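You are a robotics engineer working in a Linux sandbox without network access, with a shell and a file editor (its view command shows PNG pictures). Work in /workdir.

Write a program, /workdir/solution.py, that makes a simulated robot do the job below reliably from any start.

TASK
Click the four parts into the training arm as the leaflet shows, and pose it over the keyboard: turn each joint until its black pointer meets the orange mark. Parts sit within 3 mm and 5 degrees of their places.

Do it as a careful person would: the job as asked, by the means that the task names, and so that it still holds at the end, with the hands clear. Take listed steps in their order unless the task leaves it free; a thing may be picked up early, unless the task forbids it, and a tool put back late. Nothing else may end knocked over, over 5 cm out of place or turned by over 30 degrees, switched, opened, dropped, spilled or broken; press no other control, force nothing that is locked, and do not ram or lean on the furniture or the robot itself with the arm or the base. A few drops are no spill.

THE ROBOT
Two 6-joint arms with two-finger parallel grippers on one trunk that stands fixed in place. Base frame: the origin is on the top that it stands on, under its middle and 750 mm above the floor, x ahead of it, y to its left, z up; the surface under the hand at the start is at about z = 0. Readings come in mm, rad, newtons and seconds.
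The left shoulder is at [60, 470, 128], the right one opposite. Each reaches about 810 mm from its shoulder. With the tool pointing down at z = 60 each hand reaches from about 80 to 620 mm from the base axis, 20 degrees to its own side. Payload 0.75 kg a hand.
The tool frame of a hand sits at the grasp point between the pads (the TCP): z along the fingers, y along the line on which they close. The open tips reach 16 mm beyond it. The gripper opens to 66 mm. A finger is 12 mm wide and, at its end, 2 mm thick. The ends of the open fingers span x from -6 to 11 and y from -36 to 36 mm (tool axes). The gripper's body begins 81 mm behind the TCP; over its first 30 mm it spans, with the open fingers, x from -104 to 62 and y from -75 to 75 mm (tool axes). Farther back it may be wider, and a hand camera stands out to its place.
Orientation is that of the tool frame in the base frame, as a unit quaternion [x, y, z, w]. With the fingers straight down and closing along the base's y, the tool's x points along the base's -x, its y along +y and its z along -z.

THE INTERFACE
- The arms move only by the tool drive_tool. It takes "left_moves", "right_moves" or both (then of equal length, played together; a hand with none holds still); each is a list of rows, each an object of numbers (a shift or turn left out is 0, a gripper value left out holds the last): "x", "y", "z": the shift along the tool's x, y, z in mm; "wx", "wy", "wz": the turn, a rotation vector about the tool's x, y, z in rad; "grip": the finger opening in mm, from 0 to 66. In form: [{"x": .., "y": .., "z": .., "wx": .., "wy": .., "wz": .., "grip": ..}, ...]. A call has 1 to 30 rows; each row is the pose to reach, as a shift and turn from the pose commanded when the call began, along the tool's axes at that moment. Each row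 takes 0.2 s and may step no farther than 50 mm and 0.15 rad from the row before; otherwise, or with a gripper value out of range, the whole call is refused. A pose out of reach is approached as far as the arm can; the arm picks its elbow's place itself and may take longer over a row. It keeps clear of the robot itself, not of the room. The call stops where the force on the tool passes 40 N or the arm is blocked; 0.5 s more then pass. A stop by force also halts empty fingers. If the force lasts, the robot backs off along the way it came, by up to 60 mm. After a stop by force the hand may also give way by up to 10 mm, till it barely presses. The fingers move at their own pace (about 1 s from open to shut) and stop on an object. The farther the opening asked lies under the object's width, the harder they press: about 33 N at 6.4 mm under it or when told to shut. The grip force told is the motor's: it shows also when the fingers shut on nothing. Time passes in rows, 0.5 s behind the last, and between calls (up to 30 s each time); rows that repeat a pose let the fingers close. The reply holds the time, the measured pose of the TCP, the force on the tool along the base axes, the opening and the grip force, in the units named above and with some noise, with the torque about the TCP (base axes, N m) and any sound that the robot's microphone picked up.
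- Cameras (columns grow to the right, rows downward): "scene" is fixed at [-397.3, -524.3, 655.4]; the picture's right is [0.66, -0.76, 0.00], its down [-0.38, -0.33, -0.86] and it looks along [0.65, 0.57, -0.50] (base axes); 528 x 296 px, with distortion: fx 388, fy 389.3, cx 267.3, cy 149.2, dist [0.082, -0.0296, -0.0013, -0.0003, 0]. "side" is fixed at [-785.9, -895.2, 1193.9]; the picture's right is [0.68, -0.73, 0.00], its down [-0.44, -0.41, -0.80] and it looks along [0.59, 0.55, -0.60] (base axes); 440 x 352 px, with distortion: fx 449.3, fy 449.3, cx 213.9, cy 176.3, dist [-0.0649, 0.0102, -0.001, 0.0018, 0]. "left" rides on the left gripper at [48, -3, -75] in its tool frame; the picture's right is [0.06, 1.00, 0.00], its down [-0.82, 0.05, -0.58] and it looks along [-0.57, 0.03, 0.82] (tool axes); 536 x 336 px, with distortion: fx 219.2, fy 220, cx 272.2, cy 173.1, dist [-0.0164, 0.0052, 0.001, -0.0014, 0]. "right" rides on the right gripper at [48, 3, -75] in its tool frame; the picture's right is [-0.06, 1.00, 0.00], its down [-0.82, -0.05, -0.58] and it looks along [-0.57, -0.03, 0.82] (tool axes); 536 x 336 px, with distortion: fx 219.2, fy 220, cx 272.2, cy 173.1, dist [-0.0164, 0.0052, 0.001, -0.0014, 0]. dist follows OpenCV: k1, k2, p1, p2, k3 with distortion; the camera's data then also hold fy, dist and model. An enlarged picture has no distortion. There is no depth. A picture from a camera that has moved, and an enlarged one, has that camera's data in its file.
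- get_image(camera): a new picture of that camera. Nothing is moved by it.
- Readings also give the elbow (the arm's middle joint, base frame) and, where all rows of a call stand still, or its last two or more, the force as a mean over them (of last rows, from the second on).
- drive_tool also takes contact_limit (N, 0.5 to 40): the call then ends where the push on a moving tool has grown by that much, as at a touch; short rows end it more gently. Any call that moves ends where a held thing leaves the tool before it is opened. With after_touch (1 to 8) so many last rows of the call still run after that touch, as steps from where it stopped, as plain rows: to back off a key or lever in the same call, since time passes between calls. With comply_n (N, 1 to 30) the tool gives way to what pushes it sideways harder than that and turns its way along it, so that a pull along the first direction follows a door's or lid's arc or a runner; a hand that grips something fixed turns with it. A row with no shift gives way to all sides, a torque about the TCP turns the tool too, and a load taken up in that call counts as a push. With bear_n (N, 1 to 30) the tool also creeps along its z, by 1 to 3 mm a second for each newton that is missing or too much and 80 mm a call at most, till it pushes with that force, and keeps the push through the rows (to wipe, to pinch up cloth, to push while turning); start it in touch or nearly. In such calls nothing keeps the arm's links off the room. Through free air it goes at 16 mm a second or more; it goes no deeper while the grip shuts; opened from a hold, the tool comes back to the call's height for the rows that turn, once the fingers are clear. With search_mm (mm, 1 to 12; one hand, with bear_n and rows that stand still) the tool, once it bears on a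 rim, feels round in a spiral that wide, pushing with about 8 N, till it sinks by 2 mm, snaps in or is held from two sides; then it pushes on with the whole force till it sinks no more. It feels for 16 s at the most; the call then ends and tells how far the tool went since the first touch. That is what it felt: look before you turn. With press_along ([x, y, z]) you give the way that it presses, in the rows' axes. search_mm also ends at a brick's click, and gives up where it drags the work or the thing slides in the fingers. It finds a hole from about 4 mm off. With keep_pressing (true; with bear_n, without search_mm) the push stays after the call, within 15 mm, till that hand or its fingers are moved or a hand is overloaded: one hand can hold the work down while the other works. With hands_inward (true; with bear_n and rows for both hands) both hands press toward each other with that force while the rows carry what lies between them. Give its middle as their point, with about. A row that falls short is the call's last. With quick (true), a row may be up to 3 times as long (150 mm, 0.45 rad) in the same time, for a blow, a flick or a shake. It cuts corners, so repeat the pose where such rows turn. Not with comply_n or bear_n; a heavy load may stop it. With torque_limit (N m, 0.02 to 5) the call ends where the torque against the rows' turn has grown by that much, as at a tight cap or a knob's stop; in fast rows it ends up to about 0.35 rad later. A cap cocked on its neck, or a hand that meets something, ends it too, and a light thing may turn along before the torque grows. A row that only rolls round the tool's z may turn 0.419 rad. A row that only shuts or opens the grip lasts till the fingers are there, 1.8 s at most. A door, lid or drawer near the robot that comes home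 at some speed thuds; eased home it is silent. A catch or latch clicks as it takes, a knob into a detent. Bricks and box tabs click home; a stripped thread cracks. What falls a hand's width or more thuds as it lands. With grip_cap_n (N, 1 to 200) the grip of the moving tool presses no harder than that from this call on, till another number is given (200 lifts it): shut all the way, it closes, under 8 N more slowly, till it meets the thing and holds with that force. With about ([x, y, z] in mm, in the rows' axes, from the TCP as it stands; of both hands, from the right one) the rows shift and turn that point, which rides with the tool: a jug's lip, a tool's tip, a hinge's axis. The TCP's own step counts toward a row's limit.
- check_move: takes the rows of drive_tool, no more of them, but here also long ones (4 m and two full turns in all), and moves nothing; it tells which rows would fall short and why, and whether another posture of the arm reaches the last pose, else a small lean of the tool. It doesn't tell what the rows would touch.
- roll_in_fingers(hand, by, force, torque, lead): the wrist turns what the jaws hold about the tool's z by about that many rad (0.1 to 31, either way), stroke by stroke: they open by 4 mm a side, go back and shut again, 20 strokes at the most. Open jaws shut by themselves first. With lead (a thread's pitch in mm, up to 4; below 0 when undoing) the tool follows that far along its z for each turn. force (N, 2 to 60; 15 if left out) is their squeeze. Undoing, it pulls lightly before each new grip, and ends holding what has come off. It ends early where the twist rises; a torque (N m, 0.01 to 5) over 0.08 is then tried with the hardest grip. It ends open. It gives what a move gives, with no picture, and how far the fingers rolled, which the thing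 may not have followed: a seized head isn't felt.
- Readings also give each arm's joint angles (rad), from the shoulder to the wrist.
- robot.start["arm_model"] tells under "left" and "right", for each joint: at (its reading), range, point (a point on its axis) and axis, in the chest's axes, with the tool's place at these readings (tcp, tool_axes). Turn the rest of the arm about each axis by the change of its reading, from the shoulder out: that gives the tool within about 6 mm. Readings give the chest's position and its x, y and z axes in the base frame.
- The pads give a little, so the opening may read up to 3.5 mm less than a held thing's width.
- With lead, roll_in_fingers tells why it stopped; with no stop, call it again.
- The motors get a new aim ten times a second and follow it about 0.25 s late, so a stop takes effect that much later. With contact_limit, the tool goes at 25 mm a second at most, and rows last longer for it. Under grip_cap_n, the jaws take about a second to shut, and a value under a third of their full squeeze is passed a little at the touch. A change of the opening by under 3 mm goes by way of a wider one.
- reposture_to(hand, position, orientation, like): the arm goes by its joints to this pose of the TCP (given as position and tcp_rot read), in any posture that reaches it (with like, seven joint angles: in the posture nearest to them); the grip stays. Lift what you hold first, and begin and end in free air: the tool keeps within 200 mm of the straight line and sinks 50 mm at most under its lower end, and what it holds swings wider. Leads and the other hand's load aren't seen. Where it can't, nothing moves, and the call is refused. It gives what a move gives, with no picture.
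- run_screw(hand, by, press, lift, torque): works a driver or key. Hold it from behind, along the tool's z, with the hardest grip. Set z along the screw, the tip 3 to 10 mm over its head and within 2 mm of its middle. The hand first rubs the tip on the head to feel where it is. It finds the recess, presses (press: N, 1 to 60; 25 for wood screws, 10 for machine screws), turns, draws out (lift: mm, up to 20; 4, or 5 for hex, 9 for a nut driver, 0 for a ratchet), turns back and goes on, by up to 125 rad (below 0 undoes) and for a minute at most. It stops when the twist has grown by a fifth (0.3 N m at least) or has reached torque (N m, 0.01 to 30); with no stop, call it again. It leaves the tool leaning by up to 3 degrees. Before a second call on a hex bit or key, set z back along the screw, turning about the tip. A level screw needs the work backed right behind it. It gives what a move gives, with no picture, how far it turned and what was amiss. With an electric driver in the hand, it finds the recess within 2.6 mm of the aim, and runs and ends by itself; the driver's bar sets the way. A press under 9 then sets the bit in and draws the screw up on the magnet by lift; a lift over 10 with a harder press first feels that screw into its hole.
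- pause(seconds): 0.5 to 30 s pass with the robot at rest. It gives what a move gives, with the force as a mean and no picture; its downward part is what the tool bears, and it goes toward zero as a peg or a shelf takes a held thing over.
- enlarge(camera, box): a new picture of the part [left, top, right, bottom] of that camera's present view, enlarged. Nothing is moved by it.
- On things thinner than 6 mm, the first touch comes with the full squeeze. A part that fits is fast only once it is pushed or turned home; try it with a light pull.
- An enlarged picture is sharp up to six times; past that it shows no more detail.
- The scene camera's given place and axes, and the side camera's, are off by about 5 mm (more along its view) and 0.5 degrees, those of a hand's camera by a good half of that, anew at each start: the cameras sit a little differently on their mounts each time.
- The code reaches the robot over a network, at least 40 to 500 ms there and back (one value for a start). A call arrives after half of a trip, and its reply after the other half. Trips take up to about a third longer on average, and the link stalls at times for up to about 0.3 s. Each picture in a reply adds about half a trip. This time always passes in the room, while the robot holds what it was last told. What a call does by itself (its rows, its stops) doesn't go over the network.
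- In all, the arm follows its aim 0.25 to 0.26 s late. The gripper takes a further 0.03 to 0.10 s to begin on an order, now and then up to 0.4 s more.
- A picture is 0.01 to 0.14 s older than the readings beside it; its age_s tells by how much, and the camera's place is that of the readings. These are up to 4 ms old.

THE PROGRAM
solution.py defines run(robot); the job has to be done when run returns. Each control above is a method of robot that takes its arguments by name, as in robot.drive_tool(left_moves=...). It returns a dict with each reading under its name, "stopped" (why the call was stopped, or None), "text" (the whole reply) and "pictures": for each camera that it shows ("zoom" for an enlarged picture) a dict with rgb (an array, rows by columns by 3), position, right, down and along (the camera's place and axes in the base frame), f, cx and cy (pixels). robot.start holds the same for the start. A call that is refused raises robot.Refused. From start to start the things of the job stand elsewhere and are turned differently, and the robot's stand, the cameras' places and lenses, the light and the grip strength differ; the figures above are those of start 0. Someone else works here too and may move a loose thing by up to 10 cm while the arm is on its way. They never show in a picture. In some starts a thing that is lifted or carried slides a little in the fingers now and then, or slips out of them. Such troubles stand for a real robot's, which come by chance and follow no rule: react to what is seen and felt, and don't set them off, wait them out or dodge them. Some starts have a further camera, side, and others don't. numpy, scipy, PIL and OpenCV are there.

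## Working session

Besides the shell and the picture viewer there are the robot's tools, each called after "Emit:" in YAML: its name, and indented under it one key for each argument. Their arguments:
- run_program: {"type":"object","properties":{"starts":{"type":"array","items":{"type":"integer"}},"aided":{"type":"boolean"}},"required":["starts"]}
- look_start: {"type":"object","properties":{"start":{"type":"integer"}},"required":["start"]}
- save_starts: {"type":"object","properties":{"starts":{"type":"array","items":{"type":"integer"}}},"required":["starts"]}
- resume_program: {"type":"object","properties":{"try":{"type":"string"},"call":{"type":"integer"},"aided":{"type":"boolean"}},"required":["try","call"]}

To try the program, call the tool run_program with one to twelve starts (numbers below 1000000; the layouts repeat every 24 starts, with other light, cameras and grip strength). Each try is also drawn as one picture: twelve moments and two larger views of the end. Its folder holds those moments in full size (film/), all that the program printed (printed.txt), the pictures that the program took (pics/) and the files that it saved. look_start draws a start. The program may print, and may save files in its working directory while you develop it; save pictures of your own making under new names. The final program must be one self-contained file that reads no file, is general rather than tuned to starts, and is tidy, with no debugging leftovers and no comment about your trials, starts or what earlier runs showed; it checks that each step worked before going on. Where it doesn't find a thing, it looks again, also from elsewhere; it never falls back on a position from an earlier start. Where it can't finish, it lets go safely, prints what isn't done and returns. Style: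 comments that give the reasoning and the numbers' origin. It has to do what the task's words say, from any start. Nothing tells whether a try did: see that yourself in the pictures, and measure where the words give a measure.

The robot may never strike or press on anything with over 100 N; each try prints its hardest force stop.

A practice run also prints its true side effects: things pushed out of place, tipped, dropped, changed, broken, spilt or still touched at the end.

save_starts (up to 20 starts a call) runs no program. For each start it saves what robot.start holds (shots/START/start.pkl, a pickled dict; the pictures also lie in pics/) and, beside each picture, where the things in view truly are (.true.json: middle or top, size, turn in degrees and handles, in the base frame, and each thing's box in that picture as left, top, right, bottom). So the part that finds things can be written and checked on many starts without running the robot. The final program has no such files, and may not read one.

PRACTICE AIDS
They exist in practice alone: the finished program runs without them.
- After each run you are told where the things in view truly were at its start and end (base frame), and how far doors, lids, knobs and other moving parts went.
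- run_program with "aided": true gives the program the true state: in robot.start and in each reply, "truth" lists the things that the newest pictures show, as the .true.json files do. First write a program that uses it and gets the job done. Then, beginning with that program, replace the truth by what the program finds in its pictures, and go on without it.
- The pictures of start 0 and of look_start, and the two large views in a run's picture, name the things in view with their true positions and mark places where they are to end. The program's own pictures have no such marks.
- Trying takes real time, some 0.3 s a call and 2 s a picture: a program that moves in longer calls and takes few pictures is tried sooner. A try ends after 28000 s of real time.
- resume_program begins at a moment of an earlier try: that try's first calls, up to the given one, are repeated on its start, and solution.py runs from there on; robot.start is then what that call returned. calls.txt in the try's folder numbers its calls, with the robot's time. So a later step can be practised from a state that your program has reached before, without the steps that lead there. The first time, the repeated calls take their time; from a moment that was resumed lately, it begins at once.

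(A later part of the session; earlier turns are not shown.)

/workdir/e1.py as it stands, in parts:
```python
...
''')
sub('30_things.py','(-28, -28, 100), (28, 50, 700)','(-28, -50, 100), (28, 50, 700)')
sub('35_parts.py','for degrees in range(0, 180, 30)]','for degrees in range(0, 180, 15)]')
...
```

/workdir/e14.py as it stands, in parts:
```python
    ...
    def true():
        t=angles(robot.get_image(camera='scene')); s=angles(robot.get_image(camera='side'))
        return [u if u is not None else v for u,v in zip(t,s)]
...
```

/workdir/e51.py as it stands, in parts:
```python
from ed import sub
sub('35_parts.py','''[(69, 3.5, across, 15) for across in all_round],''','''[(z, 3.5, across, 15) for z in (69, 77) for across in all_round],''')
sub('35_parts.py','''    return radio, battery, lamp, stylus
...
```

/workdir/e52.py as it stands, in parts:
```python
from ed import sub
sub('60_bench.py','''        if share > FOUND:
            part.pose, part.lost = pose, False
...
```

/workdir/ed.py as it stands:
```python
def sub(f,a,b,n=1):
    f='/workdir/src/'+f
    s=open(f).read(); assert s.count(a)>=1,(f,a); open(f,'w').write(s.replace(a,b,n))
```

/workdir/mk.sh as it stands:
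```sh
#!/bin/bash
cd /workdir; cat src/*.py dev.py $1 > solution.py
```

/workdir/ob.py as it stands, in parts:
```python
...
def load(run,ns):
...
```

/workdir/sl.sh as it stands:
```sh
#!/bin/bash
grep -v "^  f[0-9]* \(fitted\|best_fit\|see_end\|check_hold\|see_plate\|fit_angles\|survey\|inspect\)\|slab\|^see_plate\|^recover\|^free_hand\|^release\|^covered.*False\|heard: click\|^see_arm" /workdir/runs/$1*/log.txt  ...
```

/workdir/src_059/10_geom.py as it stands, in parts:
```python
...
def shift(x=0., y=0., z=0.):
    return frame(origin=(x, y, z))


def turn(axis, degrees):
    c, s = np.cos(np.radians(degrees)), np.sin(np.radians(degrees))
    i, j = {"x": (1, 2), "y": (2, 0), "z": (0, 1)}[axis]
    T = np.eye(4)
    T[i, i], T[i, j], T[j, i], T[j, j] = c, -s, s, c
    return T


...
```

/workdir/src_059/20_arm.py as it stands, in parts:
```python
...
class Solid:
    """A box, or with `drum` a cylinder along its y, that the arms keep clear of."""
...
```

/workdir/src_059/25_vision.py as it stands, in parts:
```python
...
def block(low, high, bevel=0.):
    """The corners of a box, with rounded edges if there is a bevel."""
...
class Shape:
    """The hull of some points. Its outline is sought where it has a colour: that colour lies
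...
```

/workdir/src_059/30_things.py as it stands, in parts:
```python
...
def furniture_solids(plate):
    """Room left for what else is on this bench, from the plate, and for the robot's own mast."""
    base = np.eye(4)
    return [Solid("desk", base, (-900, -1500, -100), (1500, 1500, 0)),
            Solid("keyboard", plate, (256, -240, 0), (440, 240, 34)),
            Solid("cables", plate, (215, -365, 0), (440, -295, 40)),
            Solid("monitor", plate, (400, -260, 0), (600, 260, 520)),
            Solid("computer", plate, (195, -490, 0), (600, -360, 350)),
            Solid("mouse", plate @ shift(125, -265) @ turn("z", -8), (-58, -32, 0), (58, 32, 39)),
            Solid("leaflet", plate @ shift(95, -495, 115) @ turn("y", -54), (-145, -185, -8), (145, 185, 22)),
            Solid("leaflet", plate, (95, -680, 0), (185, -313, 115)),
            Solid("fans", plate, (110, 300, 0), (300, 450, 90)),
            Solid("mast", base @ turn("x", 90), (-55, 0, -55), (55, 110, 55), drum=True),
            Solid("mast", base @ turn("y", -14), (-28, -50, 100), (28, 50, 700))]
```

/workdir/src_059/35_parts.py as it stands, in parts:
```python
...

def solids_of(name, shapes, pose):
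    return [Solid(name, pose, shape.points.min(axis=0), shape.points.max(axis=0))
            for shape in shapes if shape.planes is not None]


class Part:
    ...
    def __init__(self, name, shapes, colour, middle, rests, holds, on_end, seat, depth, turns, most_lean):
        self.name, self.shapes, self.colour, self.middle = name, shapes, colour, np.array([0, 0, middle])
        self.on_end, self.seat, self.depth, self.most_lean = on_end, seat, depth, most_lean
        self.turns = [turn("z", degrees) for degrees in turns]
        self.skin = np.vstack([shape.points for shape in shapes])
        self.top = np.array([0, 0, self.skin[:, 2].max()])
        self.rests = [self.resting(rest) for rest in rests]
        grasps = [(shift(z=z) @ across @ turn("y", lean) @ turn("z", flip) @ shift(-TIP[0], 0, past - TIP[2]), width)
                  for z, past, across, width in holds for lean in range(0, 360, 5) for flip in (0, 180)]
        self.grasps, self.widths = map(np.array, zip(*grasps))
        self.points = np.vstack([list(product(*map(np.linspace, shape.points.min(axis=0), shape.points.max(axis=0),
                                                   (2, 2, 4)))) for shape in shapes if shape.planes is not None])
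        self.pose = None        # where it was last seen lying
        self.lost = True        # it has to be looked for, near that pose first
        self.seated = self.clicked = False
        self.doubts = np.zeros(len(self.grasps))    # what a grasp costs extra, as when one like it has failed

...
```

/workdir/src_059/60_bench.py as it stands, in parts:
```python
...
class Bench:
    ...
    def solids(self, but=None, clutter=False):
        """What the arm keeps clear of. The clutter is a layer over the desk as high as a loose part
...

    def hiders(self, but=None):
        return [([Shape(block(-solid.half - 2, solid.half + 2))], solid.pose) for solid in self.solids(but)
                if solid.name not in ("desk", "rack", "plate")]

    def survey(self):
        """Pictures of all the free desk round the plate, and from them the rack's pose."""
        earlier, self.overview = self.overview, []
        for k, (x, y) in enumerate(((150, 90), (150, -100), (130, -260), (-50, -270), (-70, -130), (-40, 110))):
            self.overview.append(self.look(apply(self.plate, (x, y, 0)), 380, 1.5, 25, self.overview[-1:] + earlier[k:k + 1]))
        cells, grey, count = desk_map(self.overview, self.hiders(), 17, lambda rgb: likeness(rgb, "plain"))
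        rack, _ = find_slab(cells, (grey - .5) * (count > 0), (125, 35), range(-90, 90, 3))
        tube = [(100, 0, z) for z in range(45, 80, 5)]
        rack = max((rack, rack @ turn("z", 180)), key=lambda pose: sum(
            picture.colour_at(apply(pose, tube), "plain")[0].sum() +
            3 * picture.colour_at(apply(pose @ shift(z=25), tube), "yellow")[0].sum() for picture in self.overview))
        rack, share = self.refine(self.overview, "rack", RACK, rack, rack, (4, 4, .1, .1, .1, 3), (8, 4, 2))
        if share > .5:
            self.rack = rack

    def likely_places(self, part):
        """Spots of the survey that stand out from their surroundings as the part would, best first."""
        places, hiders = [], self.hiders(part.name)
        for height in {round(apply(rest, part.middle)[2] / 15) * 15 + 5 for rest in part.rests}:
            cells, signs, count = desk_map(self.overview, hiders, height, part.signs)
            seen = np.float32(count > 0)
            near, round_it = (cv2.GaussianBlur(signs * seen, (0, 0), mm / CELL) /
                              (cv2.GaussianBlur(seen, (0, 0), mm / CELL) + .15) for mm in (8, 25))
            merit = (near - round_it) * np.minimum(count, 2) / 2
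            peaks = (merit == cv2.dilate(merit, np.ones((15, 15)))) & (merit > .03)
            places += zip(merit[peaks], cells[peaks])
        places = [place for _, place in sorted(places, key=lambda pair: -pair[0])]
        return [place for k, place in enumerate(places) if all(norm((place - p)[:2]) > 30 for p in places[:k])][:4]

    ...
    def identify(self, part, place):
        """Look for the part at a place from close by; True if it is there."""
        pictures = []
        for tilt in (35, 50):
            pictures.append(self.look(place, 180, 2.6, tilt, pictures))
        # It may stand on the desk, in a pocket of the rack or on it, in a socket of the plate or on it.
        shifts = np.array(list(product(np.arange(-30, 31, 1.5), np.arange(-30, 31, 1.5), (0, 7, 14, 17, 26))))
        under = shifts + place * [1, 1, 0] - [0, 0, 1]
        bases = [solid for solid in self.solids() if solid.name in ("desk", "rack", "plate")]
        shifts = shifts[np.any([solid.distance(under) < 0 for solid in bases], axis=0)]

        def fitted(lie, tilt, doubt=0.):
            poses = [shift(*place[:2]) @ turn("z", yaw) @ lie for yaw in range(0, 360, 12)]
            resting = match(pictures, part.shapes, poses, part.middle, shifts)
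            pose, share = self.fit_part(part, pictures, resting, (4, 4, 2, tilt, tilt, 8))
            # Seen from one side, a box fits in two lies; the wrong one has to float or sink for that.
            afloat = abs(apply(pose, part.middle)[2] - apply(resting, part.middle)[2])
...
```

```bash
cd /workdir && grep -v "^  f[0-9]" runs/059_start2037/log.txt | grep -B100 "^drop_in(signal" | sed -n '10,100p' | grep -v "check_hold\|release\|foot\|likely" | cut -c1-200
```

```text
read_mark(3, ..) c35-35 t96 -> -15.00 
get_bearings() c2-35 t96 -> None [179.9 210.    0. ] y0.0 t0.0 [ 90.2   0.1  45.  -45.3] marks [ 15.  60. -45. -15.] | elbow [45.0] shoulder [0.0] wrist [-45.0] turret [90.0] leaflet [265.0, -285.0, 1
  slab ([240.  54.   0.] y12.0 t0.0, 0.37)
survey() c35-50 t135 -> None [239.4  52.9  -0. ] y12.2 t0.0
identify(stylus, [339.  75.  95.]) c50-58 t166 -> True [338.   73.6  20.7] y12.0 t0.3 | stylus [328.0, 74.0, 63.0][12.0, 0]
identify(signal, [282.  -6.  20.]) c58-65 t197 -> True [280.7  20.7  10. ] y-173.3 t89.7 | lamp [272.0, 4.0, 10.0][5.0, 91]
identify(radio, [231.  51.  20.]) c65-73 t224 -> True [232.9  51.6   7.6] y12.7 t0.2 | receiver [222.0, 52.0, 32.0][12.0, 0]
identify(battery, [210. -48.  20.]) c73-80 t250 -> True [204.5 -34.2   0.3] y88.9 t0.6 | pack [195.0, -35.0, 18.0][-91.0, 0]
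plan(radio, False) c80-80 t250 -> (357, None) hand [163.7  29.6  97.7] y119.9 t133.4 g66.2
pick(radio, 357) c80-94 t275 -> True hand [225.8  56.6  94.7] y11.8 t169.7 g14.8
   ** t305.0 heard: snap
   ** t305.0 stopped stopped in row 3 (left hand): it sank and bears again, or is held from two sides; the commanded pose is now the measured one
press_in(radio, [0. 0. 0.] y0.0 t0.0) c94-112 t308 -> None hand [129.8 166.1  75.3] y90.3 t170.3 g25.0
inspect(radio) c112-117 t321 -> -0.06 hand [108.  204.3 109.8] y119.9 t149.1 g65.9
persist(., radio) c80-117 t321 -> None hand [108.  204.3 109.8] y119.9 t149.1 g65.9
plan(battery, False) c117-117 t321 -> (78, None) hand [108.  204.3 109.8] y119.9 t149.1 g65.9
pick(battery, 78) c117-128 t341 -> True hand [200.3 -31.   78.9] y-1.0 t165.6 g49.2
   ** t364.9 heard: snap
   ** t364.9 stopped stopped in row 3 (left hand): it sank and bears again, or is held from two sides; the commanded pose is now the measured one
press_in(battery, [0. 0. 0.] y0.0 t0.0) c128-141 t368 -> None hand [125.1 250.3  78.4] y0.3 t164.4 g59.1
inspect(battery) c141-146 t382 -> 0.30 hand [107.2 210.  111.5] y-120.5 t149.2 g66.0
persist(., battery) c117-146 t382 -> None hand [107.2 210.  111.5] y-120.5 t149.2 g66.0
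covered(signal) c146-146 t382 -> False hand [107.2 210.  111.5] y-120.5 t149.2 g66.0
persist(., signal) c146-146 t382 -> None hand [107.2 210.  111.5] y-120.5 t149.2 g66.0
   ** t402.9 heard: click, click, click, click
see_arm() c163-169 t426 -> None [ 14.4   0.2  44.9 -44.5] | elbow [45.0] shoulder [0.4] wrist [-45.1] turret [14.6] leaflet [265.0, -285.0, 115.0][-90.0, 0] arm [170.0, 210.0, 13.0][-90.0, 0]
swing(.., [ 15.    0.1  45.  -45.3]) c146-169 t426 -> None hand [305.8 218.6 344.3] y-15.2 t174.4 g66.0
   ** t446.4 heard: click, click, click, click
   ** t448.0 heard: click, click
see_arm() c186-191 t468 -> None [ 15.2  59.6 -15.4 -43.9] | elbow [-15.3] shoulder [59.8] wrist [-45.0] turret [15.3] leaflet [265.0, -285.0, 115.0][-90.0, 0] arm [170.0, 210.0, 13.0][-90.0, 0]
swing(.., [ 15.   60.  -14.9 -44.5]) c169-191 t468 -> None hand [331.5 172.3 251.2] y-120.3 t153.5 g66.0
   ** t482.8 heard: click
   ** t484.5 heard: click
see_arm() c206-211 t502 -> None [ 15.2  59.1 -43.8 -44.7] | elbow [-44.8] shoulder [59.8] wrist [-44.9] turret [15.1] leaflet [265.0, -285.0, 115.0][-90.0, 0] arm [170.0, 210.0, 13.0][-90.0, 0]
swing(.., [ 15.   60.  -45.  -43.9]) c191-211 t502 -> None hand [380.1 361.1 300. ] y105.2 t153.4 g65.6
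   ** t524.8 heard: click
   ** t527.8 heard: click
see_arm() c228-234 t548 -> None [ 14.9  59.8 -45.2 -13.8] | elbow [-44.8] shoulder [60.1] wrist [-15.7] turret [14.8] leaflet [265.0, -285.0, 115.0][-90.0, 0] arm [170.0, 210.0, 13.0][-90.0, 0]
swing(.., [ 15.  60. -45. -15.]) c211-234 t548 -> None hand [310.  288.7 299.7] y165.2 t154.1 g65.9
covered(signal) c234-234 t548 -> False hand [310.  288.7 299.7] y165.2 t154.1 g65.9
plan(signal, False) c234-234 t548 -> (323, [337.7 362.    9.7] y96.7 t89.7) hand [310.  288.7 299.7] y165.2 t154.1 g65.9
pick(signal, 323) c234-247 t588 -> True hand [280.3  14.1  80.4] y-83.4 t175.5 g18.3
put([337.7 362.    9.7] y96.7 t89.7) c247-255 t608 -> None hand [321.6 361.5  76.2] y-174.3 t174.2 g28.5
identify(signal, [318.8 360.2  10.4]) c255-264 t648 -> True [337.  361.4  10.4] y95.5 t90.0 | lamp [312.0, 360.0, 10.0][-86.0, 91]
covered(signal) c264-264 t648 -> False hand [323.  171.1 153.3] y-88.9 t134.6 g65.4
plan(signal, False) c264-264 t648 -> (340, [229.8 360.    0. ] y-150.0 t0.0) hand [323.  171.1 153.3] y-88.9 t134.6 g65.4
pick(signal, 340) c264-279 t698 -> True hand [309.5 359.8  85.6] y3.3 t140.6 g18.6
put([229.8 360.    0. ] y-150.0 t0.0) c279-288 t718 -> None hand [226.9 365.9  74.8] y60.1 t129.1 g28.5
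identify(signal, [230.1 359.6  18.7]) c288-297 t747 -> True [229.6 358.9  -0.1] y36.0 t1.2 | lamp [221.0, 360.0, 16.0][35.0, 0]
covered(signal) c297-297 t747 -> False hand [302.7 376.5  96.4] y14.3 t133.9 g65.6
plan(signal, False) c297-297 t747 -> (73, None) hand [302.7 376.5  96.4] y14.3 t133.9 g65.6
pick(signal, 73) c297-309 t768 -> True hand [224.1 361.3  86.4] y35.8 t178.3 g18.2
   ~~ c338 lower [0.4, -0.2, -0.9] [0.6, 0.2, -1.3] F[1, 0, 0] [0.2, 0.4, -1.3] F[1, -1, 1] [-0.5, 0.4, -1.1] F[1, -1, 1] [0.2, 0.4, 0.8] F[1, 0, 1] [0.2, 0.4, 0.8] F[2, 0, 0] [0.5, 0.3, 1.2] F[3, -1,
drop_in(signal, [0. 0. 0.] y0.0 t0.0) c309-346 t812 -> None hand [471.1 282.9 195.1] y14.9 t179.4 g28.2
```

View /workdir/runs/059_start2037/film.png

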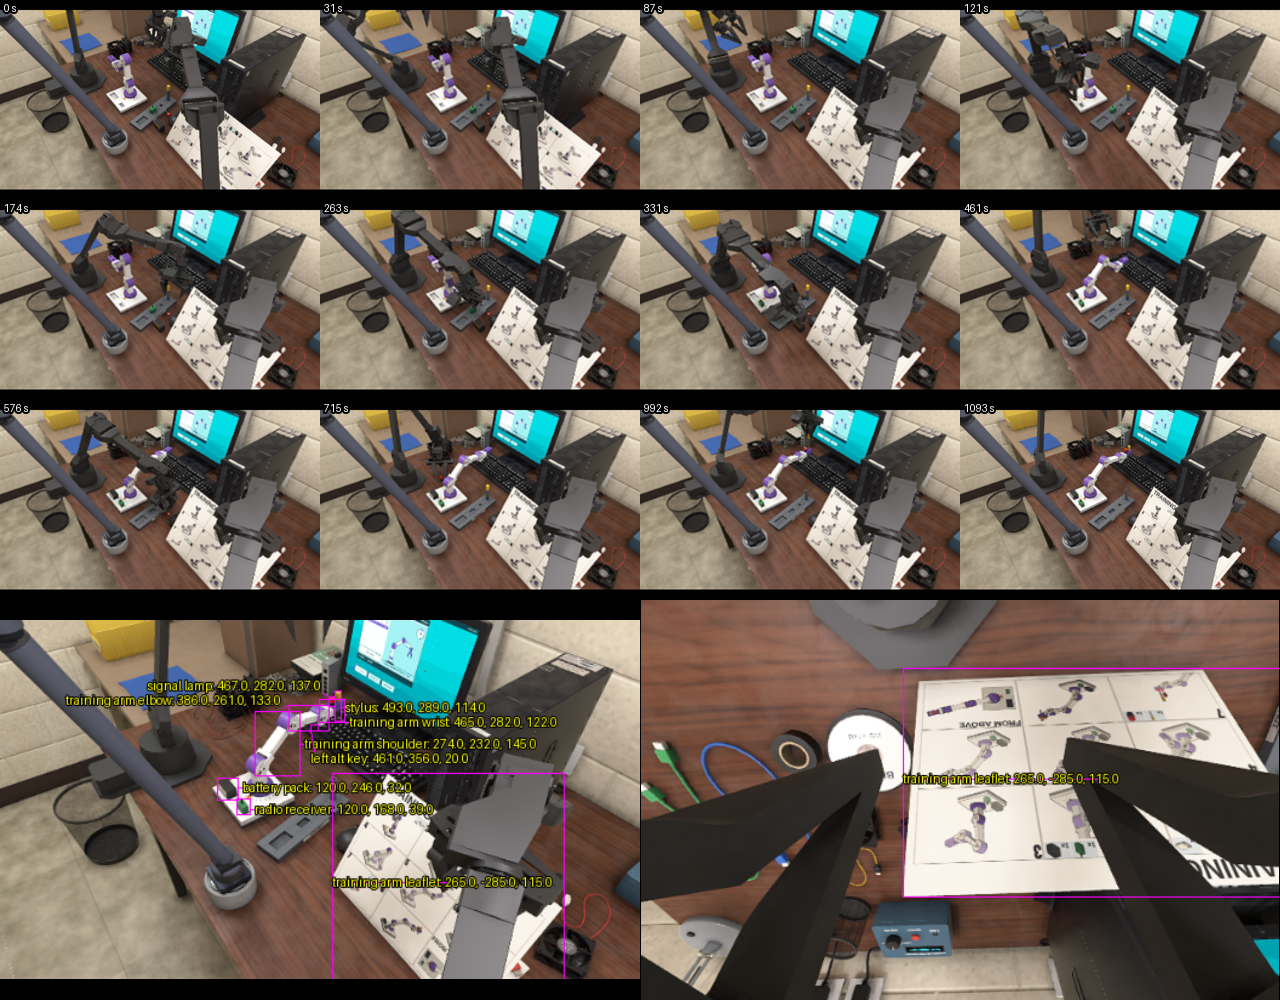

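```bash
cd /workdir && python3 - <<'E'
import json,glob
T={}
for f in glob.glob('shots/*/pics/*.true.json'):
    d=json.load(open(f)); y0=None
    for t in d['things']:
        if 'key' in t['name'] and t['name'] not in T: T[t['name']]=t
rows={}
for n,t in T.items():
    rows.setdefault(round(t['centre'][2]),[]).append(t)
for z in sorted(rows):
    for t in rows[z][:2]: print(z,len(rows[z]),{k:v for k,v in t.items() if k not in('box',)})
print(T.get('keyboard'))
E
grep -n "pick(stylus\|drop_in\|STUCK\|short\|free_hand" runs/056_start2016/log.txt | cut -c1-220 | tail -12; cat x7.py
```

```text
20 9 {'name': 'keypad point key', 'centre': [469.0, -29.0, 20.0], 'handles': [[469.0, -29.0, 25.0]], 'moves': 'slides', 'axis': [0.07, 0.0, -1.0], 'now': -0.0, 'shut_open': [0.0, 4.0]}
20 9 {'name': 'keypad zero key', 'centre': [468.0, -1.0, 20.0], 'handles': [[469.0, -1.0, 25.0]], 'moves': 'slides', 'axis': [0.07, 0.0, -1.0], 'now': -0.0, 'shut_open': [0.0, 4.0]}
21 1 {'name': 'keypad enter key', 'centre': [479.0, -48.0, 21.0], 'handles': [[479.0, -48.0, 26.0]], 'moves': 'slides', 'axis': [0.07, 0.0, -1.0], 'now': -0.0, 'shut_open': [0.0, 4.0]}
22 8 {'name': 'letter b key', 'centre': [481.0, 292.0, 22.0], 'handles': [[482.0, 292.0, 26.0]], 'moves': 'slides', 'axis': [0.07, 0.0, -1.0], 'now': -0.0, 'shut_open': [0.0, 4.0]}
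22 8 {'name': 'letter n key', 'centre': [482.0, 273.0, 22.0], 'handles': [[482.0, 273.0, 26.0]], 'moves': 'slides', 'axis': [0.07, 0.0, -1.0], 'now': -0.0, 'shut_open': [0.0, 4.0]}
23 2 {'name': 'caps lock key', 'centre': [498.0, 455.0, 23.0], 'handles': [[498.0, 455.0, 28.0]], 'moves': 'slides', 'axis': [0.07, 0.0, -1.0], 'now': -0.0, 'shut_open': [0.0, 4.0]}
23 2 {'name': 'letter a key', 'centre': [498.0, 429.0, 23.0], 'handles': [[498.0, 429.0, 28.0]], 'moves': 'slides', 'axis': [0.07, 0.0, -1.0], 'now': -0.0, 'shut_open': [0.0, 4.0]}
None
890:identify(stylus, [399. 195.  20.]) c1283-1290 t3764 STUCK the camera can't get a view
891:free_hand() c1290-1291 t3768 -> None hand [399.1 332.3 174.7] y89.0 t143.4 g66.1
914:identify(stylus, [399. 195.  20.]) c1323-1328 t3883 STUCK the camera can't get a view
915:free_hand() c1328-1329 t3887 -> None hand [399.3 330.8 177.1] y89.3 t143.4 g66.1
938:identify(stylus, [399. 195.  20.]) c1361-1368 t4004 STUCK the camera can't get a view
939:free_hand() c1368-1369 t4008 -> None hand [399.3 333.  174.5] y89.5 t143.0 g66.1
962:identify(stylus, [399. 195.  20.]) c1400-1405 t4125 STUCK the camera can't get a view
963:free_hand() c1405-1406 t4129 -> None hand [399.2 333.8 176.8] y89.5 t143.4 g66.1
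986:identify(stylus, [399. 195.  20.]) c1438-1444 t4243 STUCK the camera can't get a view
987:free_hand() c1444-1445 t4248 -> None hand [399.  332.7 176.6] y89.4 t143.7 g66.1
993:persist(., stylus) c912-1455 t4273 STUCK the camera can't get a view
994:free_hand() c1455-1456 t4276 -> None hand [365.1 355.4 297.9] y104.9 t153.7 g66.1

def _run(robot):
    job=restore(robot.r,RUN,CALL); part=job.parts[WHICH]; h=job.hand
    k,_=job.plan(part,False); job.pick(part,k)
    pose=job.plate@shift(*SPOT)
    tools=[pose@turn('z',y)@inv(h.hold) for y in range(0,360,20)]
    job.go(tools[np.argmax(np.minimum(h.room(tools,job.solids(clutter=True)),30)-norm((inverse(tools,h.shoulder)-h.joints)*JOINT_REACH,axis=1)/200)])
    h.fingers(50); part.pose,part.lost,h.part=h.pose@h.hold,True,None
    job.persist(job.click_in,part); job.see_arm(); job.turn_to_mark(3); print('Done.')
```

```bash
cd /workdir && grep -v "^  f[0-9]" runs/056_start2016/log.txt | grep -A14 "^pick(stylus" | head -16 | cut -c1-250; grep -l "short [0-9][0-9][0-9]* mm" runs/0[45]*/log.txt | head -0; grep -H "g0\.[0-9]$" runs/0[3-5]*/log.txt | grep "free_hand" | cut -c1-200 | head
```

```text
pick(stylus, 936) c376-394 t1028 -> True hand [296.8  56.2 158.3] y-82.4 t179.0 g13.6
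   ** t1034.1 heard: thud
   ** t1035.4 stopped stopped in row 1 (left hand): the held thing left the tool; the commanded pose is now the measured one
drop_in(stylus, [0. 0. 0.] y90.0 t0.0) c394-396 t1035 STUCK the left arm was stopped: stopped in row 1 (left hand): the held thing left the tool; the commanded pose is now the measured one
free_hand() c396-397 t1037 -> None hand [392.8 138.5 213.6] y160.6 t179.3 g0.1
see_plate() c397-403 t1053 -> None [164.3 211.3   0. ] y-1.1 t0.0
see_arm() c403-408 t1069 -> None [ 14.5  60.7 -44.7 -14.4] | shoulder [60.3] elbow [-44.5] wrist [-15.2] leaflet [265.0, -285.0, 115.0][-90.0, 0] turret [15.2] arm [170.0, 212.0, 13.0][-91.0, 0]
recover() c396-408 t1069 -> None hand [247.5 404.6 420.3] y134.5 t153.2 g66.1
identify(stylus, [390.6 139.5 119. ]) c408-412 t1080 -> False [392.2 138.1 134.8] y-109.6 t1.7 | stylus [401.0, 169.0, 6.0][-47.0, 86]
  slab ([201.  54.   0.] y3.0 t0.0, 0.45)
survey() c412-429 t1131 -> None [198.5  51.1   0.1] y2.4 t0.1
likely_places(stylus) c429-429 t1131 -> ([399. 195.  20.], [345. 201.  95.], [312. 144.  95.]) 
identify(stylus, [399. 195.  20.]) c429-436 t1162 STUCK the camera can't get a view
free_hand() c436-437 t1166 -> None hand [398.2 333.1 174.7] y90.1 t143.6 g66.1
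see_plate() c437-442 t1178 -> None [164.3 211.3   0. ] y-1.1 t0.0
runs/040_start8/log.txt:free_hand() c148-150 t376 -> None hand [289.  -43.  238.3] y120.5 t165.5 g0.1
runs/043_start5/log.txt:free_hand() c100-102 t309 -> None hand [187.1 -21.1 111.3] y-144.1 t165.2 g0.0
runs/043_start8/log.txt:free_hand() c164-166 t417 -> None hand [338.3 309.5 107.9] y89.6 t158.3 g0.1
runs/045_start21/log.txt:free_hand() c138-139 t347 -> None hand [ 81.6 109.2 133.6] y-23.8 t156.5 g0.0
runs/048_start18/log.txt:free_hand() c131-132 t338 -> None hand [144.9  50.2 174.7] y161.1 t169.1 g0.1
runs/048_start22/log.txt:free_hand() c137-138 t375 -> None hand [112.4 297.3 105. ] y-177.9 t150.3 g0.0
runs/051_start12/log.txt:free_hand() c137-139 t367 -> None hand [120.1 -40.3  90.5] y-169.0 t159.2 g0.2
runs/051_start2000/log.txt:free_hand() c158-159 t414 -> None hand [117.8 196.3 102. ] y-0.7 t160.2 g0.3
runs/056_start2016/log.txt:free_hand() c396-397 t1037 -> None hand [392.8 138.5 213.6] y160.6 t179.3 g0.1
runs/059_start2027/log.txt:free_hand() c103-104 t306 -> None hand [ 90.9 -68.5 108.4] y-42.5 t174.0 g0.2
```

```bash
cd /workdir && cat > e55.py <<'E'
from ed import sub
sub('30_things.py','''            Solid("keyboard", plate, (256, -240, 0), (440, 240, 34)),
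''','''            Solid("keyboard", plate @ shift(292, 0, 26) @ turn("y", -4), (-36, -240, -40), (148, 240, 0)),
''')
sub('60_bench.py','''    def hiders(self, but=None):
        return [([Shape(block(-solid.half - 2, solid.half + 2))], solid.pose) for solid in self.solids(but)
                if solid.name not in ("desk", "rack", "plate")]
''','''    def hiders(self, but, bases):
        return [([Shape(block(-solid.half - 2, solid.half + 2))], solid.pose) for solid in self.solids(but)
                if solid.name not in bases]
''')
sub('60_bench.py','''self.hiders(), 17,''','''self.hiders(None, BASES), 17,''')
sub('60_bench.py','''places, hiders = [], self.hiders(part.name)''','''places, hiders = [], self.hiders(part.name, part.bases)''')
sub('60_bench.py','''if solid.name in ("desk", "rack", "plate")]''','''if solid.name in part.bases]''')
sub('60_bench.py','''        # It may stand on the desk, in a pocket of the rack or on it, in a socket of the plate or on it.
''','''        # It may stand on the desk, in a pocket of the rack or on it, in a socket of the plate, or on that or the keys.
''')
sub('35_parts.py','''        self.turns = [turn''','''        self.bases = BASES + ("keyboard",) * on_end         # only these parts are carried over it
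        self.turns = [turn''')
sub('35_parts.py','''def solids_of(''','''BASES = ("desk", "rack", "plate")       # what a loose part may lie on


def solids_of(''')
E
python3 e55.py; sed -n 1,12p src/35_parts.py; cat ed.py; ls runs/059_start2029/state*; grep -n "^plan\|^covered" runs/059_start2029/log.txt | cut -c1-120
```

```text
RACK = [Shape(block((-124.6, -34.5, 0), (124.6, 34.5, 17)), "plain"),
        Shape(apply(shift(100), lathe((8, 17), (8, 80))))]      # the tube that the stylus stands in


BASES = ("desk", "rack", "plate")       # what a loose part may lie on


def solids_of(name, shapes, pose):
    return [Solid(name, pose, shape.points.min(axis=0), shape.points.max(axis=0))
            for shape in shapes if shape.planes is not None]
def sub(f,a,b,n=1):
    f='/workdir/src/'+f
    s=open(f).read(); assert s.count(a)>=1,(f,a); open(f,'w').write(s.replace(a,b,n))
runs/059_start2029/state111.pkl
runs/059_start2029/state116.pkl
runs/059_start2029/state143.pkl
runs/059_start2029/state148.pkl
runs/059_start2029/state164.pkl
runs/059_start2029/state170.pkl
runs/059_start2029/state188.pkl
runs/059_start2029/state193.pkl
runs/059_start2029/state208.pkl
runs/059_start2029/state213.pkl
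runs/059_start2029/state228.pkl
runs/059_start2029/state234.pkl
runs/059_start2029/state277.pkl
runs/059_start2029/state283.pkl
runs/059_start2029/state296.pkl
runs/059_start2029/state301.pkl
runs/059_start2029/state306.pkl
runs/059_start2029/state363.pkl
runs/059_start2029/state369.pkl
runs/059_start2029/state380.pkl
runs/059_start2029/state385.pkl
runs/059_start2029/state390.pkl
runs/059_start2029/state85.pkl
112:plan(radio, False) c85-85 t267 -> (357, None) hand [142.8   4.9 118.2] y-120.8 t144.5 g66.0
137:plan(battery, False) c116-116 t325 -> (67, None) hand [111.2 132.8 111.5] y-106.1 t149.2 g65.5
162:covered(signal) c148-148 t394 -> False hand [101.7 217.1 110.2] y-121.0 t148.5 g66.1
183:covered(signal) c234-234 t560 -> False hand [302.7 299.4 299.2] y164.4 t153.6 g65.7
184:plan(signal, False) c234-234 t560 -> (73, None) hand [302.7 299.4 299.2] y164.4 t153.6 g65.7
225:covered(stylus) c306-306 t682 -> False hand [372.4 365.4 299.3] y105.0 t153.7 g65.6
226:plan(stylus, False) c306-306 t682 -> (1513, None) hand [372.4 365.4 299.3] y105.0 t153.7 g65.6
```

```bash
cd /workdir && python3 - <<'E'
s=open('src/35_parts.py').read()
s=s.replace('''the stylus stands in


BASES = ("desk", "rack", "plate")       # what a loose part may lie on
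''','''the stylus stands in
BASES = ("desk", "rack", "plate")       # what a loose part may lie on
''')
open('src/35_parts.py','w').write(s)
E
(echo "RUN,CALL,WHICH,SPOT='059_start2029',234,2,(320,-10,110)"; cat x7.py) > x.py; ./mk.sh x.py; grep -n "def restore" -A8 dev.py | grep -n shots; ls shots | tr '\n' ' '
```

```text
4:94-    robot=Spy(robot); s0=pickle.load(open('/workdir/shots/%d/start.pkl'%int(run.split('start')[1]),'rb')) if 'arm_model' not in robot.start else None
0 1 10 1008 1009 1010 1011 1013 1014 1015 1016 1017 1018 1019 1020 1023 1024 1026 1028 1029 11 12 14 15 16 17 18 19 2 20 21 22 23 28 3 5 6 7 8 9 
```

Emit:
resume_program:
  try: "059_start2029"
  call: 234
  aided: true

```text
start 2029: the program ran to its end; ended at 1117 s after 259 calls; force stops 0; side effects: none; picture: runs/060_start2029/film.png
truly, at the start (base frame, mm): battery pack middle [169.0, 52.0, 25.0], turned -3.0 degrees; radio receiver middle [286.0, 125.0, 25.0], turned -32.0 degrees; signal lamp middle [352.0, 142.0, 16.0], turned 17.0 degrees; stylus middle [351.0, 42.0, 63.0], turned -3.0 degrees; usb stick middle [372.0, -192.0, 154.0], turned -177.0 degrees; left mouse button middle [322.0, -44.0, 23.0], slid to -0.0 (shut 0.0, open 1.0); training arm shoulder middle [192.0, 210.0, 196.0], turned to 0.0 degrees (shut -30.0, open 75.0); scroll wheel middle [325.0, -59.0, 22.0], turned to -0.0 degrees (shut 0.0, open 360.0); right mouse button middle [318.0, -73.0, 23.0], slid to -0.0 (shut 0.0, open 1.0); training arm elbow middle [192.0, 274.0, 166.0], turned to 45.0 degrees (shut -75.0, open 45.0); disc tray middle [451.0, -214.0, 262.0], slid to 0.0 (shut 0.0, open 130.0); mouse middle [295.0, -55.0, 18.0], turned -98.0 degrees; training arm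 wrist middle [192.0, 348.0, 145.0], turned to -45.0 degrees (shut -75.0, open 75.0); keypad point key middle [469.0, 21.0, 20.0], slid to -0.0 (shut 0.0, open 4.0); keypad enter key middle [479.0, 2.0, 21.0], slid to -0.0 (shut 0.0, open 4.0); keypad zero key middle [468.0, 49.0, 20.0], slid to -0.0 (shut 0.0, open 4.0)
truly, at the end (base frame, mm): battery pack middle [120.0, 246.0, 33.0], turned -91.0 degrees; radio receiver middle [120.0, 168.0, 39.0], turned -90.0 degrees; signal lamp middle [465.0, 284.0, 145.0], turned -76.0 degrees; stylus middle [349.0, 42.0, 63.0], turned -5.0 degrees; training arm elbow middle [385.0, 262.0, 139.0], turned to -44.7 degrees (shut -75.0, open 45.0); training arm wrist middle [464.0, 283.0, 129.0], turned to -15.0 degrees (shut -75.0, open 75.0); training arm shoulder middle [273.0, 232.0, 147.0], turned to 60.7 degrees (shut -30.0, open 75.0); training arm leaflet middle [265.0, -285.0, 115.0], turned -90.0 degrees; left alt key middle [461.0, 356.0, 20.0], slid to -0.0 (shut 0.0, open 4.0); left system key middle [460.0, 380.0, 20.0], slid to -0.0 (shut 0.0, open 4.0); left control key middle [460.0, 406.0, 20.0], slid to -0.0 (shut 0.0, open 4.0); letter z key middle [480.0, 369.0, 22.0], slid to -0.0 (shut 0.0, open 4.0); letter x key middle [480.0, 350.0, 22.0], slid to -0.0 (shut 0.0, open 4.0); letter c key middle [480.0, 331.0, 22.0], slid to -0.0 (shut 0.0, open 4.0); left shift key middle [479.0, 400.0, 22.0], slid to -0.0 (shut 0.0, open 4.0); space key middle [462.0, 290.0, 20.0], slid to -0.0 (shut 0.0, open 4.0)
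truly, parts that move: left mouse button slides from 0 (shut) to 1 (open) mm: -0 at the start, -0 to -0 on the way, -0 at the end; training arm shoulder turns from -30 (shut) to 75 (open) degrees: 0 at the start, 0 to 60.8 on the way, 60.7 at the end; scroll wheel turns from 0 (shut) to 360 (open) degrees: -0 at the start, -0 to -0 on the way, -0 at the end; right mouse button slides from 0 (shut) to 1 (open) mm: -0 at the start, -0 to -0 on the way, -0 at the end; training arm elbow turns from -75 (shut) to 45 (open) degrees: 45 at the start, -44.9 to 45 on the way, -44.7 at the end; disc tray slides from 0 (shut) to 130 (open) mm: 0 at the start, 0 to 0 on the way, 0 at the end; training arm wrist turns from -75 (shut) to 75 (open) degrees: -45 at the start, -45 to -15 on the way, -15 at the end; keypad point key slides from 0 (shut) to 4 (open) mm: -0 at the start, -0 to -0 on the way, -0 at the end
```

```bash
cd /workdir && ./sl.sh 060 220 60; grep "^  f" runs/060*/log.txt | sed -n 7,40p | cut -c1-110
```

```text
plan(signal, False) c236-236 t558 -> (73, None)
  f001 pick 0.77 [0.42, -0.36, 0.09, 0.07, 0.01, 0.0] [1]
check_hold() c247-248 t577 -> None [ 2.2  0.  27.6] y0.1 t179.6
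pick(signal, 73) c236-248 t577 -> True
identify(signal, [493.5 207.6  44. ]) c250-255 t596 -> False [493.7 207.2 119.4] y40.8 t1.5 | lamp [375.0, 196.0, 10.0][-82.0, 91]
survey() c255-269 t635 -> None [257.1  57.6  -0. ] y-4.1 t0.1
likely_places(signal) c269-269 t635 -> ([369. 201.  20.]) 
identify(signal, [369. 201.  20.]) c269-278 t684 -> True [394.7 207.7   8.5] y105.2 t87.6 | lamp [375.0, 196.0, 10.0][-82.0, 91]
swing(.., [ 45.   59.9 -44.7 -14.7]) c278-297 t718 -> None
get_at(signal) c278-297 t718 -> None
covered(signal) c297-297 t718 -> True
plan(signal, True) c297-297 t718 -> (325, [379.5 110.8   9.4] y15.2 t87.6)
  f069 pick 0.79 [0.2, -0.16, -0.07, -0.02, 0.0, -1.19] [16]
check_hold() c306-307 t756 -> None [-13.8   0.1  11.4] y90.8 t89.6
pick(signal, 325) c297-307 t756 -> True
check_hold() c308-309 t762 -> None [-13.8   0.1  11.2] y90.6 t89.7
   foot signal lamp [-228.86, -203.98, -127.6]
put([379.5 110.8   9.4] y15.2 t87.6) c307-317 t777 -> None
identify(signal, [375.7 128.5   9.3]) c317-324 t794 -> True [379.1 111.1   8.9] y13.4 t88.9 | lamp [370.0, 118.0, 10.0][-170.0, 91]
swing(.., [ 15.   60.  -45.  -14.5]) c324-342 t826 -> None
plan(signal, False) c342-342 t826 -> (325, [389.1 401.9   9.6] y103.4 t88.9)
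  f102 pick 0.77 [-0.08, -0.2, -0.04, 0.04, 0.02, -0.64] [24]
check_hold() c351-352 t854 -> None [-13.2   0.1  10.3] y90.4 t89.8
pick(signal, 325) c342-352 t854 -> True
check_hold() c354-355 t863 -> None [-14.9   0.   10.2] y90.4 t89.9
   foot signal lamp [-44.84, 127.55, -125.33]
put([389.1 401.9   9.6] y103.4 t88.9) c352-364 t878 -> None
identify(signal, [370.9 399.    8.9]) c364-371 t895 -> True [387.9 404.3   8.3] y129.9 t87.5 | lamp [372.0, 393.0, 10.0][-78.0, 91]
plan(signal, False) c371-371 t895 -> (52, [371.5 398.4   0. ] y0.0 t0.0)
  f134 pick 0.80 [-0.92, 0.2, -0.04, 0.03, -0.01, 0.66] [30]
check_hold() c381-382 t925 -> None [14.2  0.3 22.8] y-179.1 t130.0
pick(signal, 52) c371-382 t925 -> True
check_hold() c384-385 t934 -> None [14.2  0.3 22.9] y-178.4 t130.0
   foot signal lamp [-62.31, 128.34, -134.16]
put([371.5 398.4   0. ] y0.0 t0.0) c382-394 t949 -> None
identify(signal, [371.2 398.9  17.9]) c394-401 t965 -> True [371.  397.6  -1.2] y177.5 t0.9 | lamp [370.0, 390.0, 16.0][85.0, 0]
plan(signal, False) c401-401 t965 -> (73, None)
  f166 pick 0.80 [0.09, 0.38, 0.04, -0.02, -0.01, -0.01] [36]
check_hold() c413-414 t990 -> None [ 2.8  0.  27.9] y0.4 t179.7
pick(signal, 73) c401-414 t990 -> True
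check_hold() c419-420 t1000 -> None [ 2.8  0.  28. ] y0.4 t179.8
   ~~ c439 lower [-0.6, -0.8, -3.5] [0.3, -1.4, 0.9] F[2, -1, 0] [0.4, -1.3, 0.9] F[0, 1, 0] [0.4, -1.2, 0.8] F[0, 0, -1] [0.4, -1.0, 0.7] F[-2, 0, -2] [0.1, 0.2, -0.5] F[-3, 1, -2] [0.1, 0.5, -0.6] F[-2, 1, 0] [-0.5, 1.
   ~~ c452 lower [1.8, 0.1, 1.4] [1.5, 0.2, -0.1] F[-3, 1, -2] [0.8, 0.6, -1.5] F[-2, 2, 0] [-0.6, -0.3, -2.3] F[-3, 1, -1] [-2.1, 0.5, -2.2] F[-2, -1, 0] [-1.0, -0.2, 2.2] F[2, -1, 2] [-0.5, -0.5, 3.9] F[3, -2, 0] [-0.2
   foot signal lamp [-0.41, -0.09, 7.34]
drop_in(signal, [0. 0. 0.] y0.0 t0.0) c414-458 t1048 -> None
inspect(signal) c458-464 t1061 -> -0.11
   ~~ c481 lower [-0.6, -2.4, -7.5] [-1.8, 0.9, -4.2] F[2, 0, 2] [-0.6, 1.3, 2.1] F[2, 0, 2] [0.8, 0.8, 4.3] F[3, -1, 2] [1.7, 0.2, 4.4] F[1, 0, 0] [1.8, 0.3, 1.7] F[-3, 1, -1] [0.6, 0.5, -1.4] F[-3, 1, 0] [-0.0, 0.4, -0
   ** t1092.3 heard: snap
press_home(signal, -0.11) c464-483 t1094 -> None
inspect(signal) c483-488 t1107 -> -1.00
persist(., signal) c250-488 t1107 -> None
Done.
real 504 s pack [120.0, 246.0, 33.0][-91.0, 1] receiver [120.0, 168.0, 39.0][-90.0, 0] lamp [465.0, 284.0, 145.0][-76.0, 1] stylus [349.0, 42.0, 63.0][-5.0, 0] shoulder [60.7] elbow [-44.7] wrist [-15.0] turret [15.1]  a
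  f007 fitted 0.13 [1.86, 1.62, -2.2, 0.2, -0.1, -3.64] [3, 4]
  f008 fitted 0.18 [0.01, 0.02, 0.02, 0.0, -0.0, -0.0] [3]
  f009 fitted 0.06 [0.02, -0.02, -0.02, -0.0, -0.0, -0.0] [4]
  f010 fitted 0.16 [-1.5, -1.53, 0.28, -0.01, -2.27, -5.54] [3, 4]
  f011 fitted 0.14 [-0.0, -0.02, -0.01, -0.0, -0.0, -0.0] [3]
  f012 fitted 0.16 [0.01, 0.01, 0.01, 0.0, -0.0, 0.0] [4]
  f013 fitted 0.16 [-4.49, 0.03, -1.35, 1.54, 4.66, -0.68] [3, 4]
  f014 fitted 0.08 [-0.01, -0.0, -0.0, 0.0, -0.0, -0.0] [3]
  f015 fitted 0.22 [-0.02, 0.0, -0.0, 0.0, 0.0, 0.0] [4]
  f016 survey 0.89 [2.18, -2.28, -0.05, 0.01, -0.05, -1.15] [7, 8, 9, 10]
  f017 fitted 0.10 [1.64, -2.35, 0.54, 0.03, -0.05, -1.62] [11, 12]
  f018 fitted 0.00 [0.0, -0.0, -0.0, -0.0, -0.0, 0.0] [11]
  f019 fitted 0.20 [0.01, -0.01, 0.01, 0.0, -0.0, -0.0] [12]
  f020 fitted 0.54 [0.48, -0.59, -1.55, 0.53, 3.69, -2.5] [11, 12]
  f021 fitted 0.62 [0.08, 0.03, 0.03, 0.0, -0.0, -0.0] [11]
  f022 fitted 0.54 [-0.24, -0.08, -0.08, -0.0, 0.0, 0.0] [12]
  f023 fitted 0.16 [-1.32, 2.59, 2.33, 2.65, 2.73, 0.94] [11, 12]
  f024 fitted 0.14 [0.06, 0.02, 0.02, 0.0, -0.0, -0.0] [11]
  f025 fitted 0.20 [-0.08, -0.03, -0.01, 0.0, 0.0, 0.0] [12]
  f026 fitted 0.15 [2.64, -0.36, -1.21, 4.77, -1.49, -1.15] [11, 12]
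  f027 fitted 0.02 [0.0, -0.0, -0.0, -0.0, -0.0, -0.0] [11]
  f028 fitted 0.28 [0.0, -0.0, -0.0, 0.0, 0.0, -0.0] [12]
  f029 fitted 0.11 [-1.66, 2.32, -1.7, 1.88, 12.72, -5.57] [11, 12]
  f030 fitted 0.16 [-0.0, -0.01, -0.01, 0.0, 0.0, -0.0] [11]
  f031 fitted 0.07 [0.01, 0.01, -0.0, 0.0, -0.0, -0.0] [12]
  f032 fitted 0.26 [1.42, 2.98, -5.06, 6.25, -2.61, -8.77] [11, 12]
  f033 fitted 0.36 [-0.0, -0.01, 0.0, 0.0, -0.0, -0.0] [11]
  f034 fitted 0.13 [-0.01, 0.04, -0.04, -0.0, 0.0, 0.0] [12]
  f035 fitted 0.54 [-1.03, -0.25, -3.93, 2.83, 27.4, -2.74] [11, 12]
  f036 fitted 0.61 [0.07, 0.01, 0.01, 0.0, 0.0, -0.0] [11]
  f037 fitted 0.48 [-0.19, -0.05, -0.07, -0.0, 0.0, 0.0] [12]
  f038 fitted 0.20 [-1.82, -0.08, -1.46, -12.18, 0.04, 5.7] [11, 12]
  f039 fitted 0.09 [-0.03, -0.01, -0.01, 0.0, -0.0, 0.0] [11]
  f040 fitted 0.32 [0.02, 0.01, 0.0, -0.0, 0.0, 0.0] [12]
```

```bash
cd /workdir && (echo "RUN,CALL,WHICH,SPOT='059_start2029',306,3,(325,-40,70)"; cat x7.py) > x.py; ./mk.sh x.py
```

```text
(no output)
```

Emit:
resume_program:
  try: "059_start2029"
  call: 306
  aided: true

```text
start 2029: the program crashed; ended at 3103 s after 864 calls; force stops 0; side effects: none; picture: runs/061_start2029/film.png
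truly, at the start (base frame, mm): battery pack middle [169.0, 52.0, 25.0], turned -3.0 degrees; radio receiver middle [286.0, 125.0, 25.0], turned -32.0 degrees; signal lamp middle [352.0, 142.0, 16.0], turned 17.0 degrees; stylus middle [351.0, 42.0, 63.0], turned -3.0 degrees; usb stick middle [372.0, -192.0, 154.0], turned -177.0 degrees; left mouse button middle [322.0, -44.0, 23.0], slid to -0.0 (shut 0.0, open 1.0); training arm shoulder middle [192.0, 210.0, 196.0], turned to 0.0 degrees (shut -30.0, open 75.0); scroll wheel middle [325.0, -59.0, 22.0], turned to -0.0 degrees (shut 0.0, open 360.0); right mouse button middle [318.0, -73.0, 23.0], slid to -0.0 (shut 0.0, open 1.0); training arm elbow middle [192.0, 274.0, 166.0], turned to 45.0 degrees (shut -75.0, open 45.0); disc tray middle [451.0, -214.0, 262.0], slid to 0.0 (shut 0.0, open 130.0); mouse middle [295.0, -55.0, 18.0], turned -98.0 degrees; training arm wrist middle [192.0, 348.0, 145.0], turned to -45.0 degrees (shut -75.0, open 75.0); keypad point key middle [469.0, 21.0, 20.0], slid to -0.0 (shut 0.0, open 4.0); keypad enter key middle [479.0, 2.0, 21.0], slid to -0.0 (shut 0.0, open 4.0); keypad zero key middle [468.0, 49.0, 20.0], slid to -0.0 (shut 0.0, open 4.0)
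truly, at the end (base frame, mm): battery pack middle [120.0, 246.0, 33.0], turned -91.0 degrees; radio receiver middle [120.0, 168.0, 39.0], turned -90.0 degrees; signal lamp middle [465.0, 283.0, 148.0], turned -75.0 degrees; stylus middle [501.0, 168.0, 66.0], turned -170.0 degrees; training arm elbow middle [385.0, 262.0, 140.0], turned to -44.4 degrees (shut -75.0, open 45.0); training arm shoulder middle [272.0, 232.0, 148.0], turned to 60.1 degrees (shut -30.0, open 75.0); training arm wrist middle [464.0, 283.0, 132.0], turned to -15.5 degrees (shut -75.0, open 75.0); training arm leaflet middle [265.0, -285.0, 115.0], turned -90.0 degrees; training arm turret middle [192.0, 210.0, 68.0], turned to 15.1 degrees (shut -45.0, open 135.0); left alt key middle [461.0, 356.0, 20.0], slid to -0.0 (shut 0.0, open 4.0); left system key middle [460.0, 380.0, 20.0], slid to -0.0 (shut 0.0, open 4.0); space key middle [462.0, 290.0, 20.0], slid to -0.0 (shut 0.0, open 4.0); left control key middle [460.0, 406.0, 20.0], slid to -0.0 (shut 0.0, open 4.0); letter c key middle [480.0, 331.0, 22.0], slid to -0.0 (shut 0.0, open 4.0); letter x key middle [480.0, 350.0, 22.0], slid to -0.0 (shut 0.0, open 4.0); letter v key middle [481.0, 312.0, 22.0], slid to -0.0 (shut 0.0, open 4.0)
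truly, parts that move: left mouse button slides from 0 (shut) to 1 (open) mm: -0 at the start, -0 to -0 on the way, -0 at the end; training arm shoulder turns from -30 (shut) to 75 (open) degrees: 0 at the start, 0 to 60.1 on the way, 60.1 at the end; scroll wheel turns from 0 (shut) to 360 (open) degrees: -0 at the start, -0 to -0 on the way, -0 at the end; right mouse button slides from 0 (shut) to 1 (open) mm: -0 at the start, -0 to -0 on the way, -0 at the end; training arm elbow turns from -75 (shut) to 45 (open) degrees: 45 at the start, -44.4 to 45 on the way, -44.4 at the end; disc tray slides from 0 (shut) to 130 (open) mm: 0 at the start, 0 to 0 on the way, 0 at the end; training arm wrist turns from -75 (shut) to 75 (open) degrees: -45 at the start, -45 to -15.5 on the way, -15.5 at the end; keypad point key slides from 0 (shut) to 4 (open) mm: -0 at the start, -0 to -0 on the way, -0 at the end
Traceback (most recent call last):
  File "solution.py", line 1848, in run
    try: _run(Spy(robot))
         ~~~~^^^^^^^^^^^^
  File "solution.py", line 1882, in _run
    job.persist(job.click_in,part); job.see_arm(); job.turn_to_mark(3); print('Done.')
    ~~~~~~~~~~~^^^^^^^^^^^^^^^^^^^
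  File "solution.py", line 1806, in g
    try: r=f(self,*a,**k)
           ~^^^^^^^^^^^^^
  File "solution.py", line 1692, in persist
    raise Stuck(trouble)
<run_path>.Stuck: the stylus isn't to be found
```

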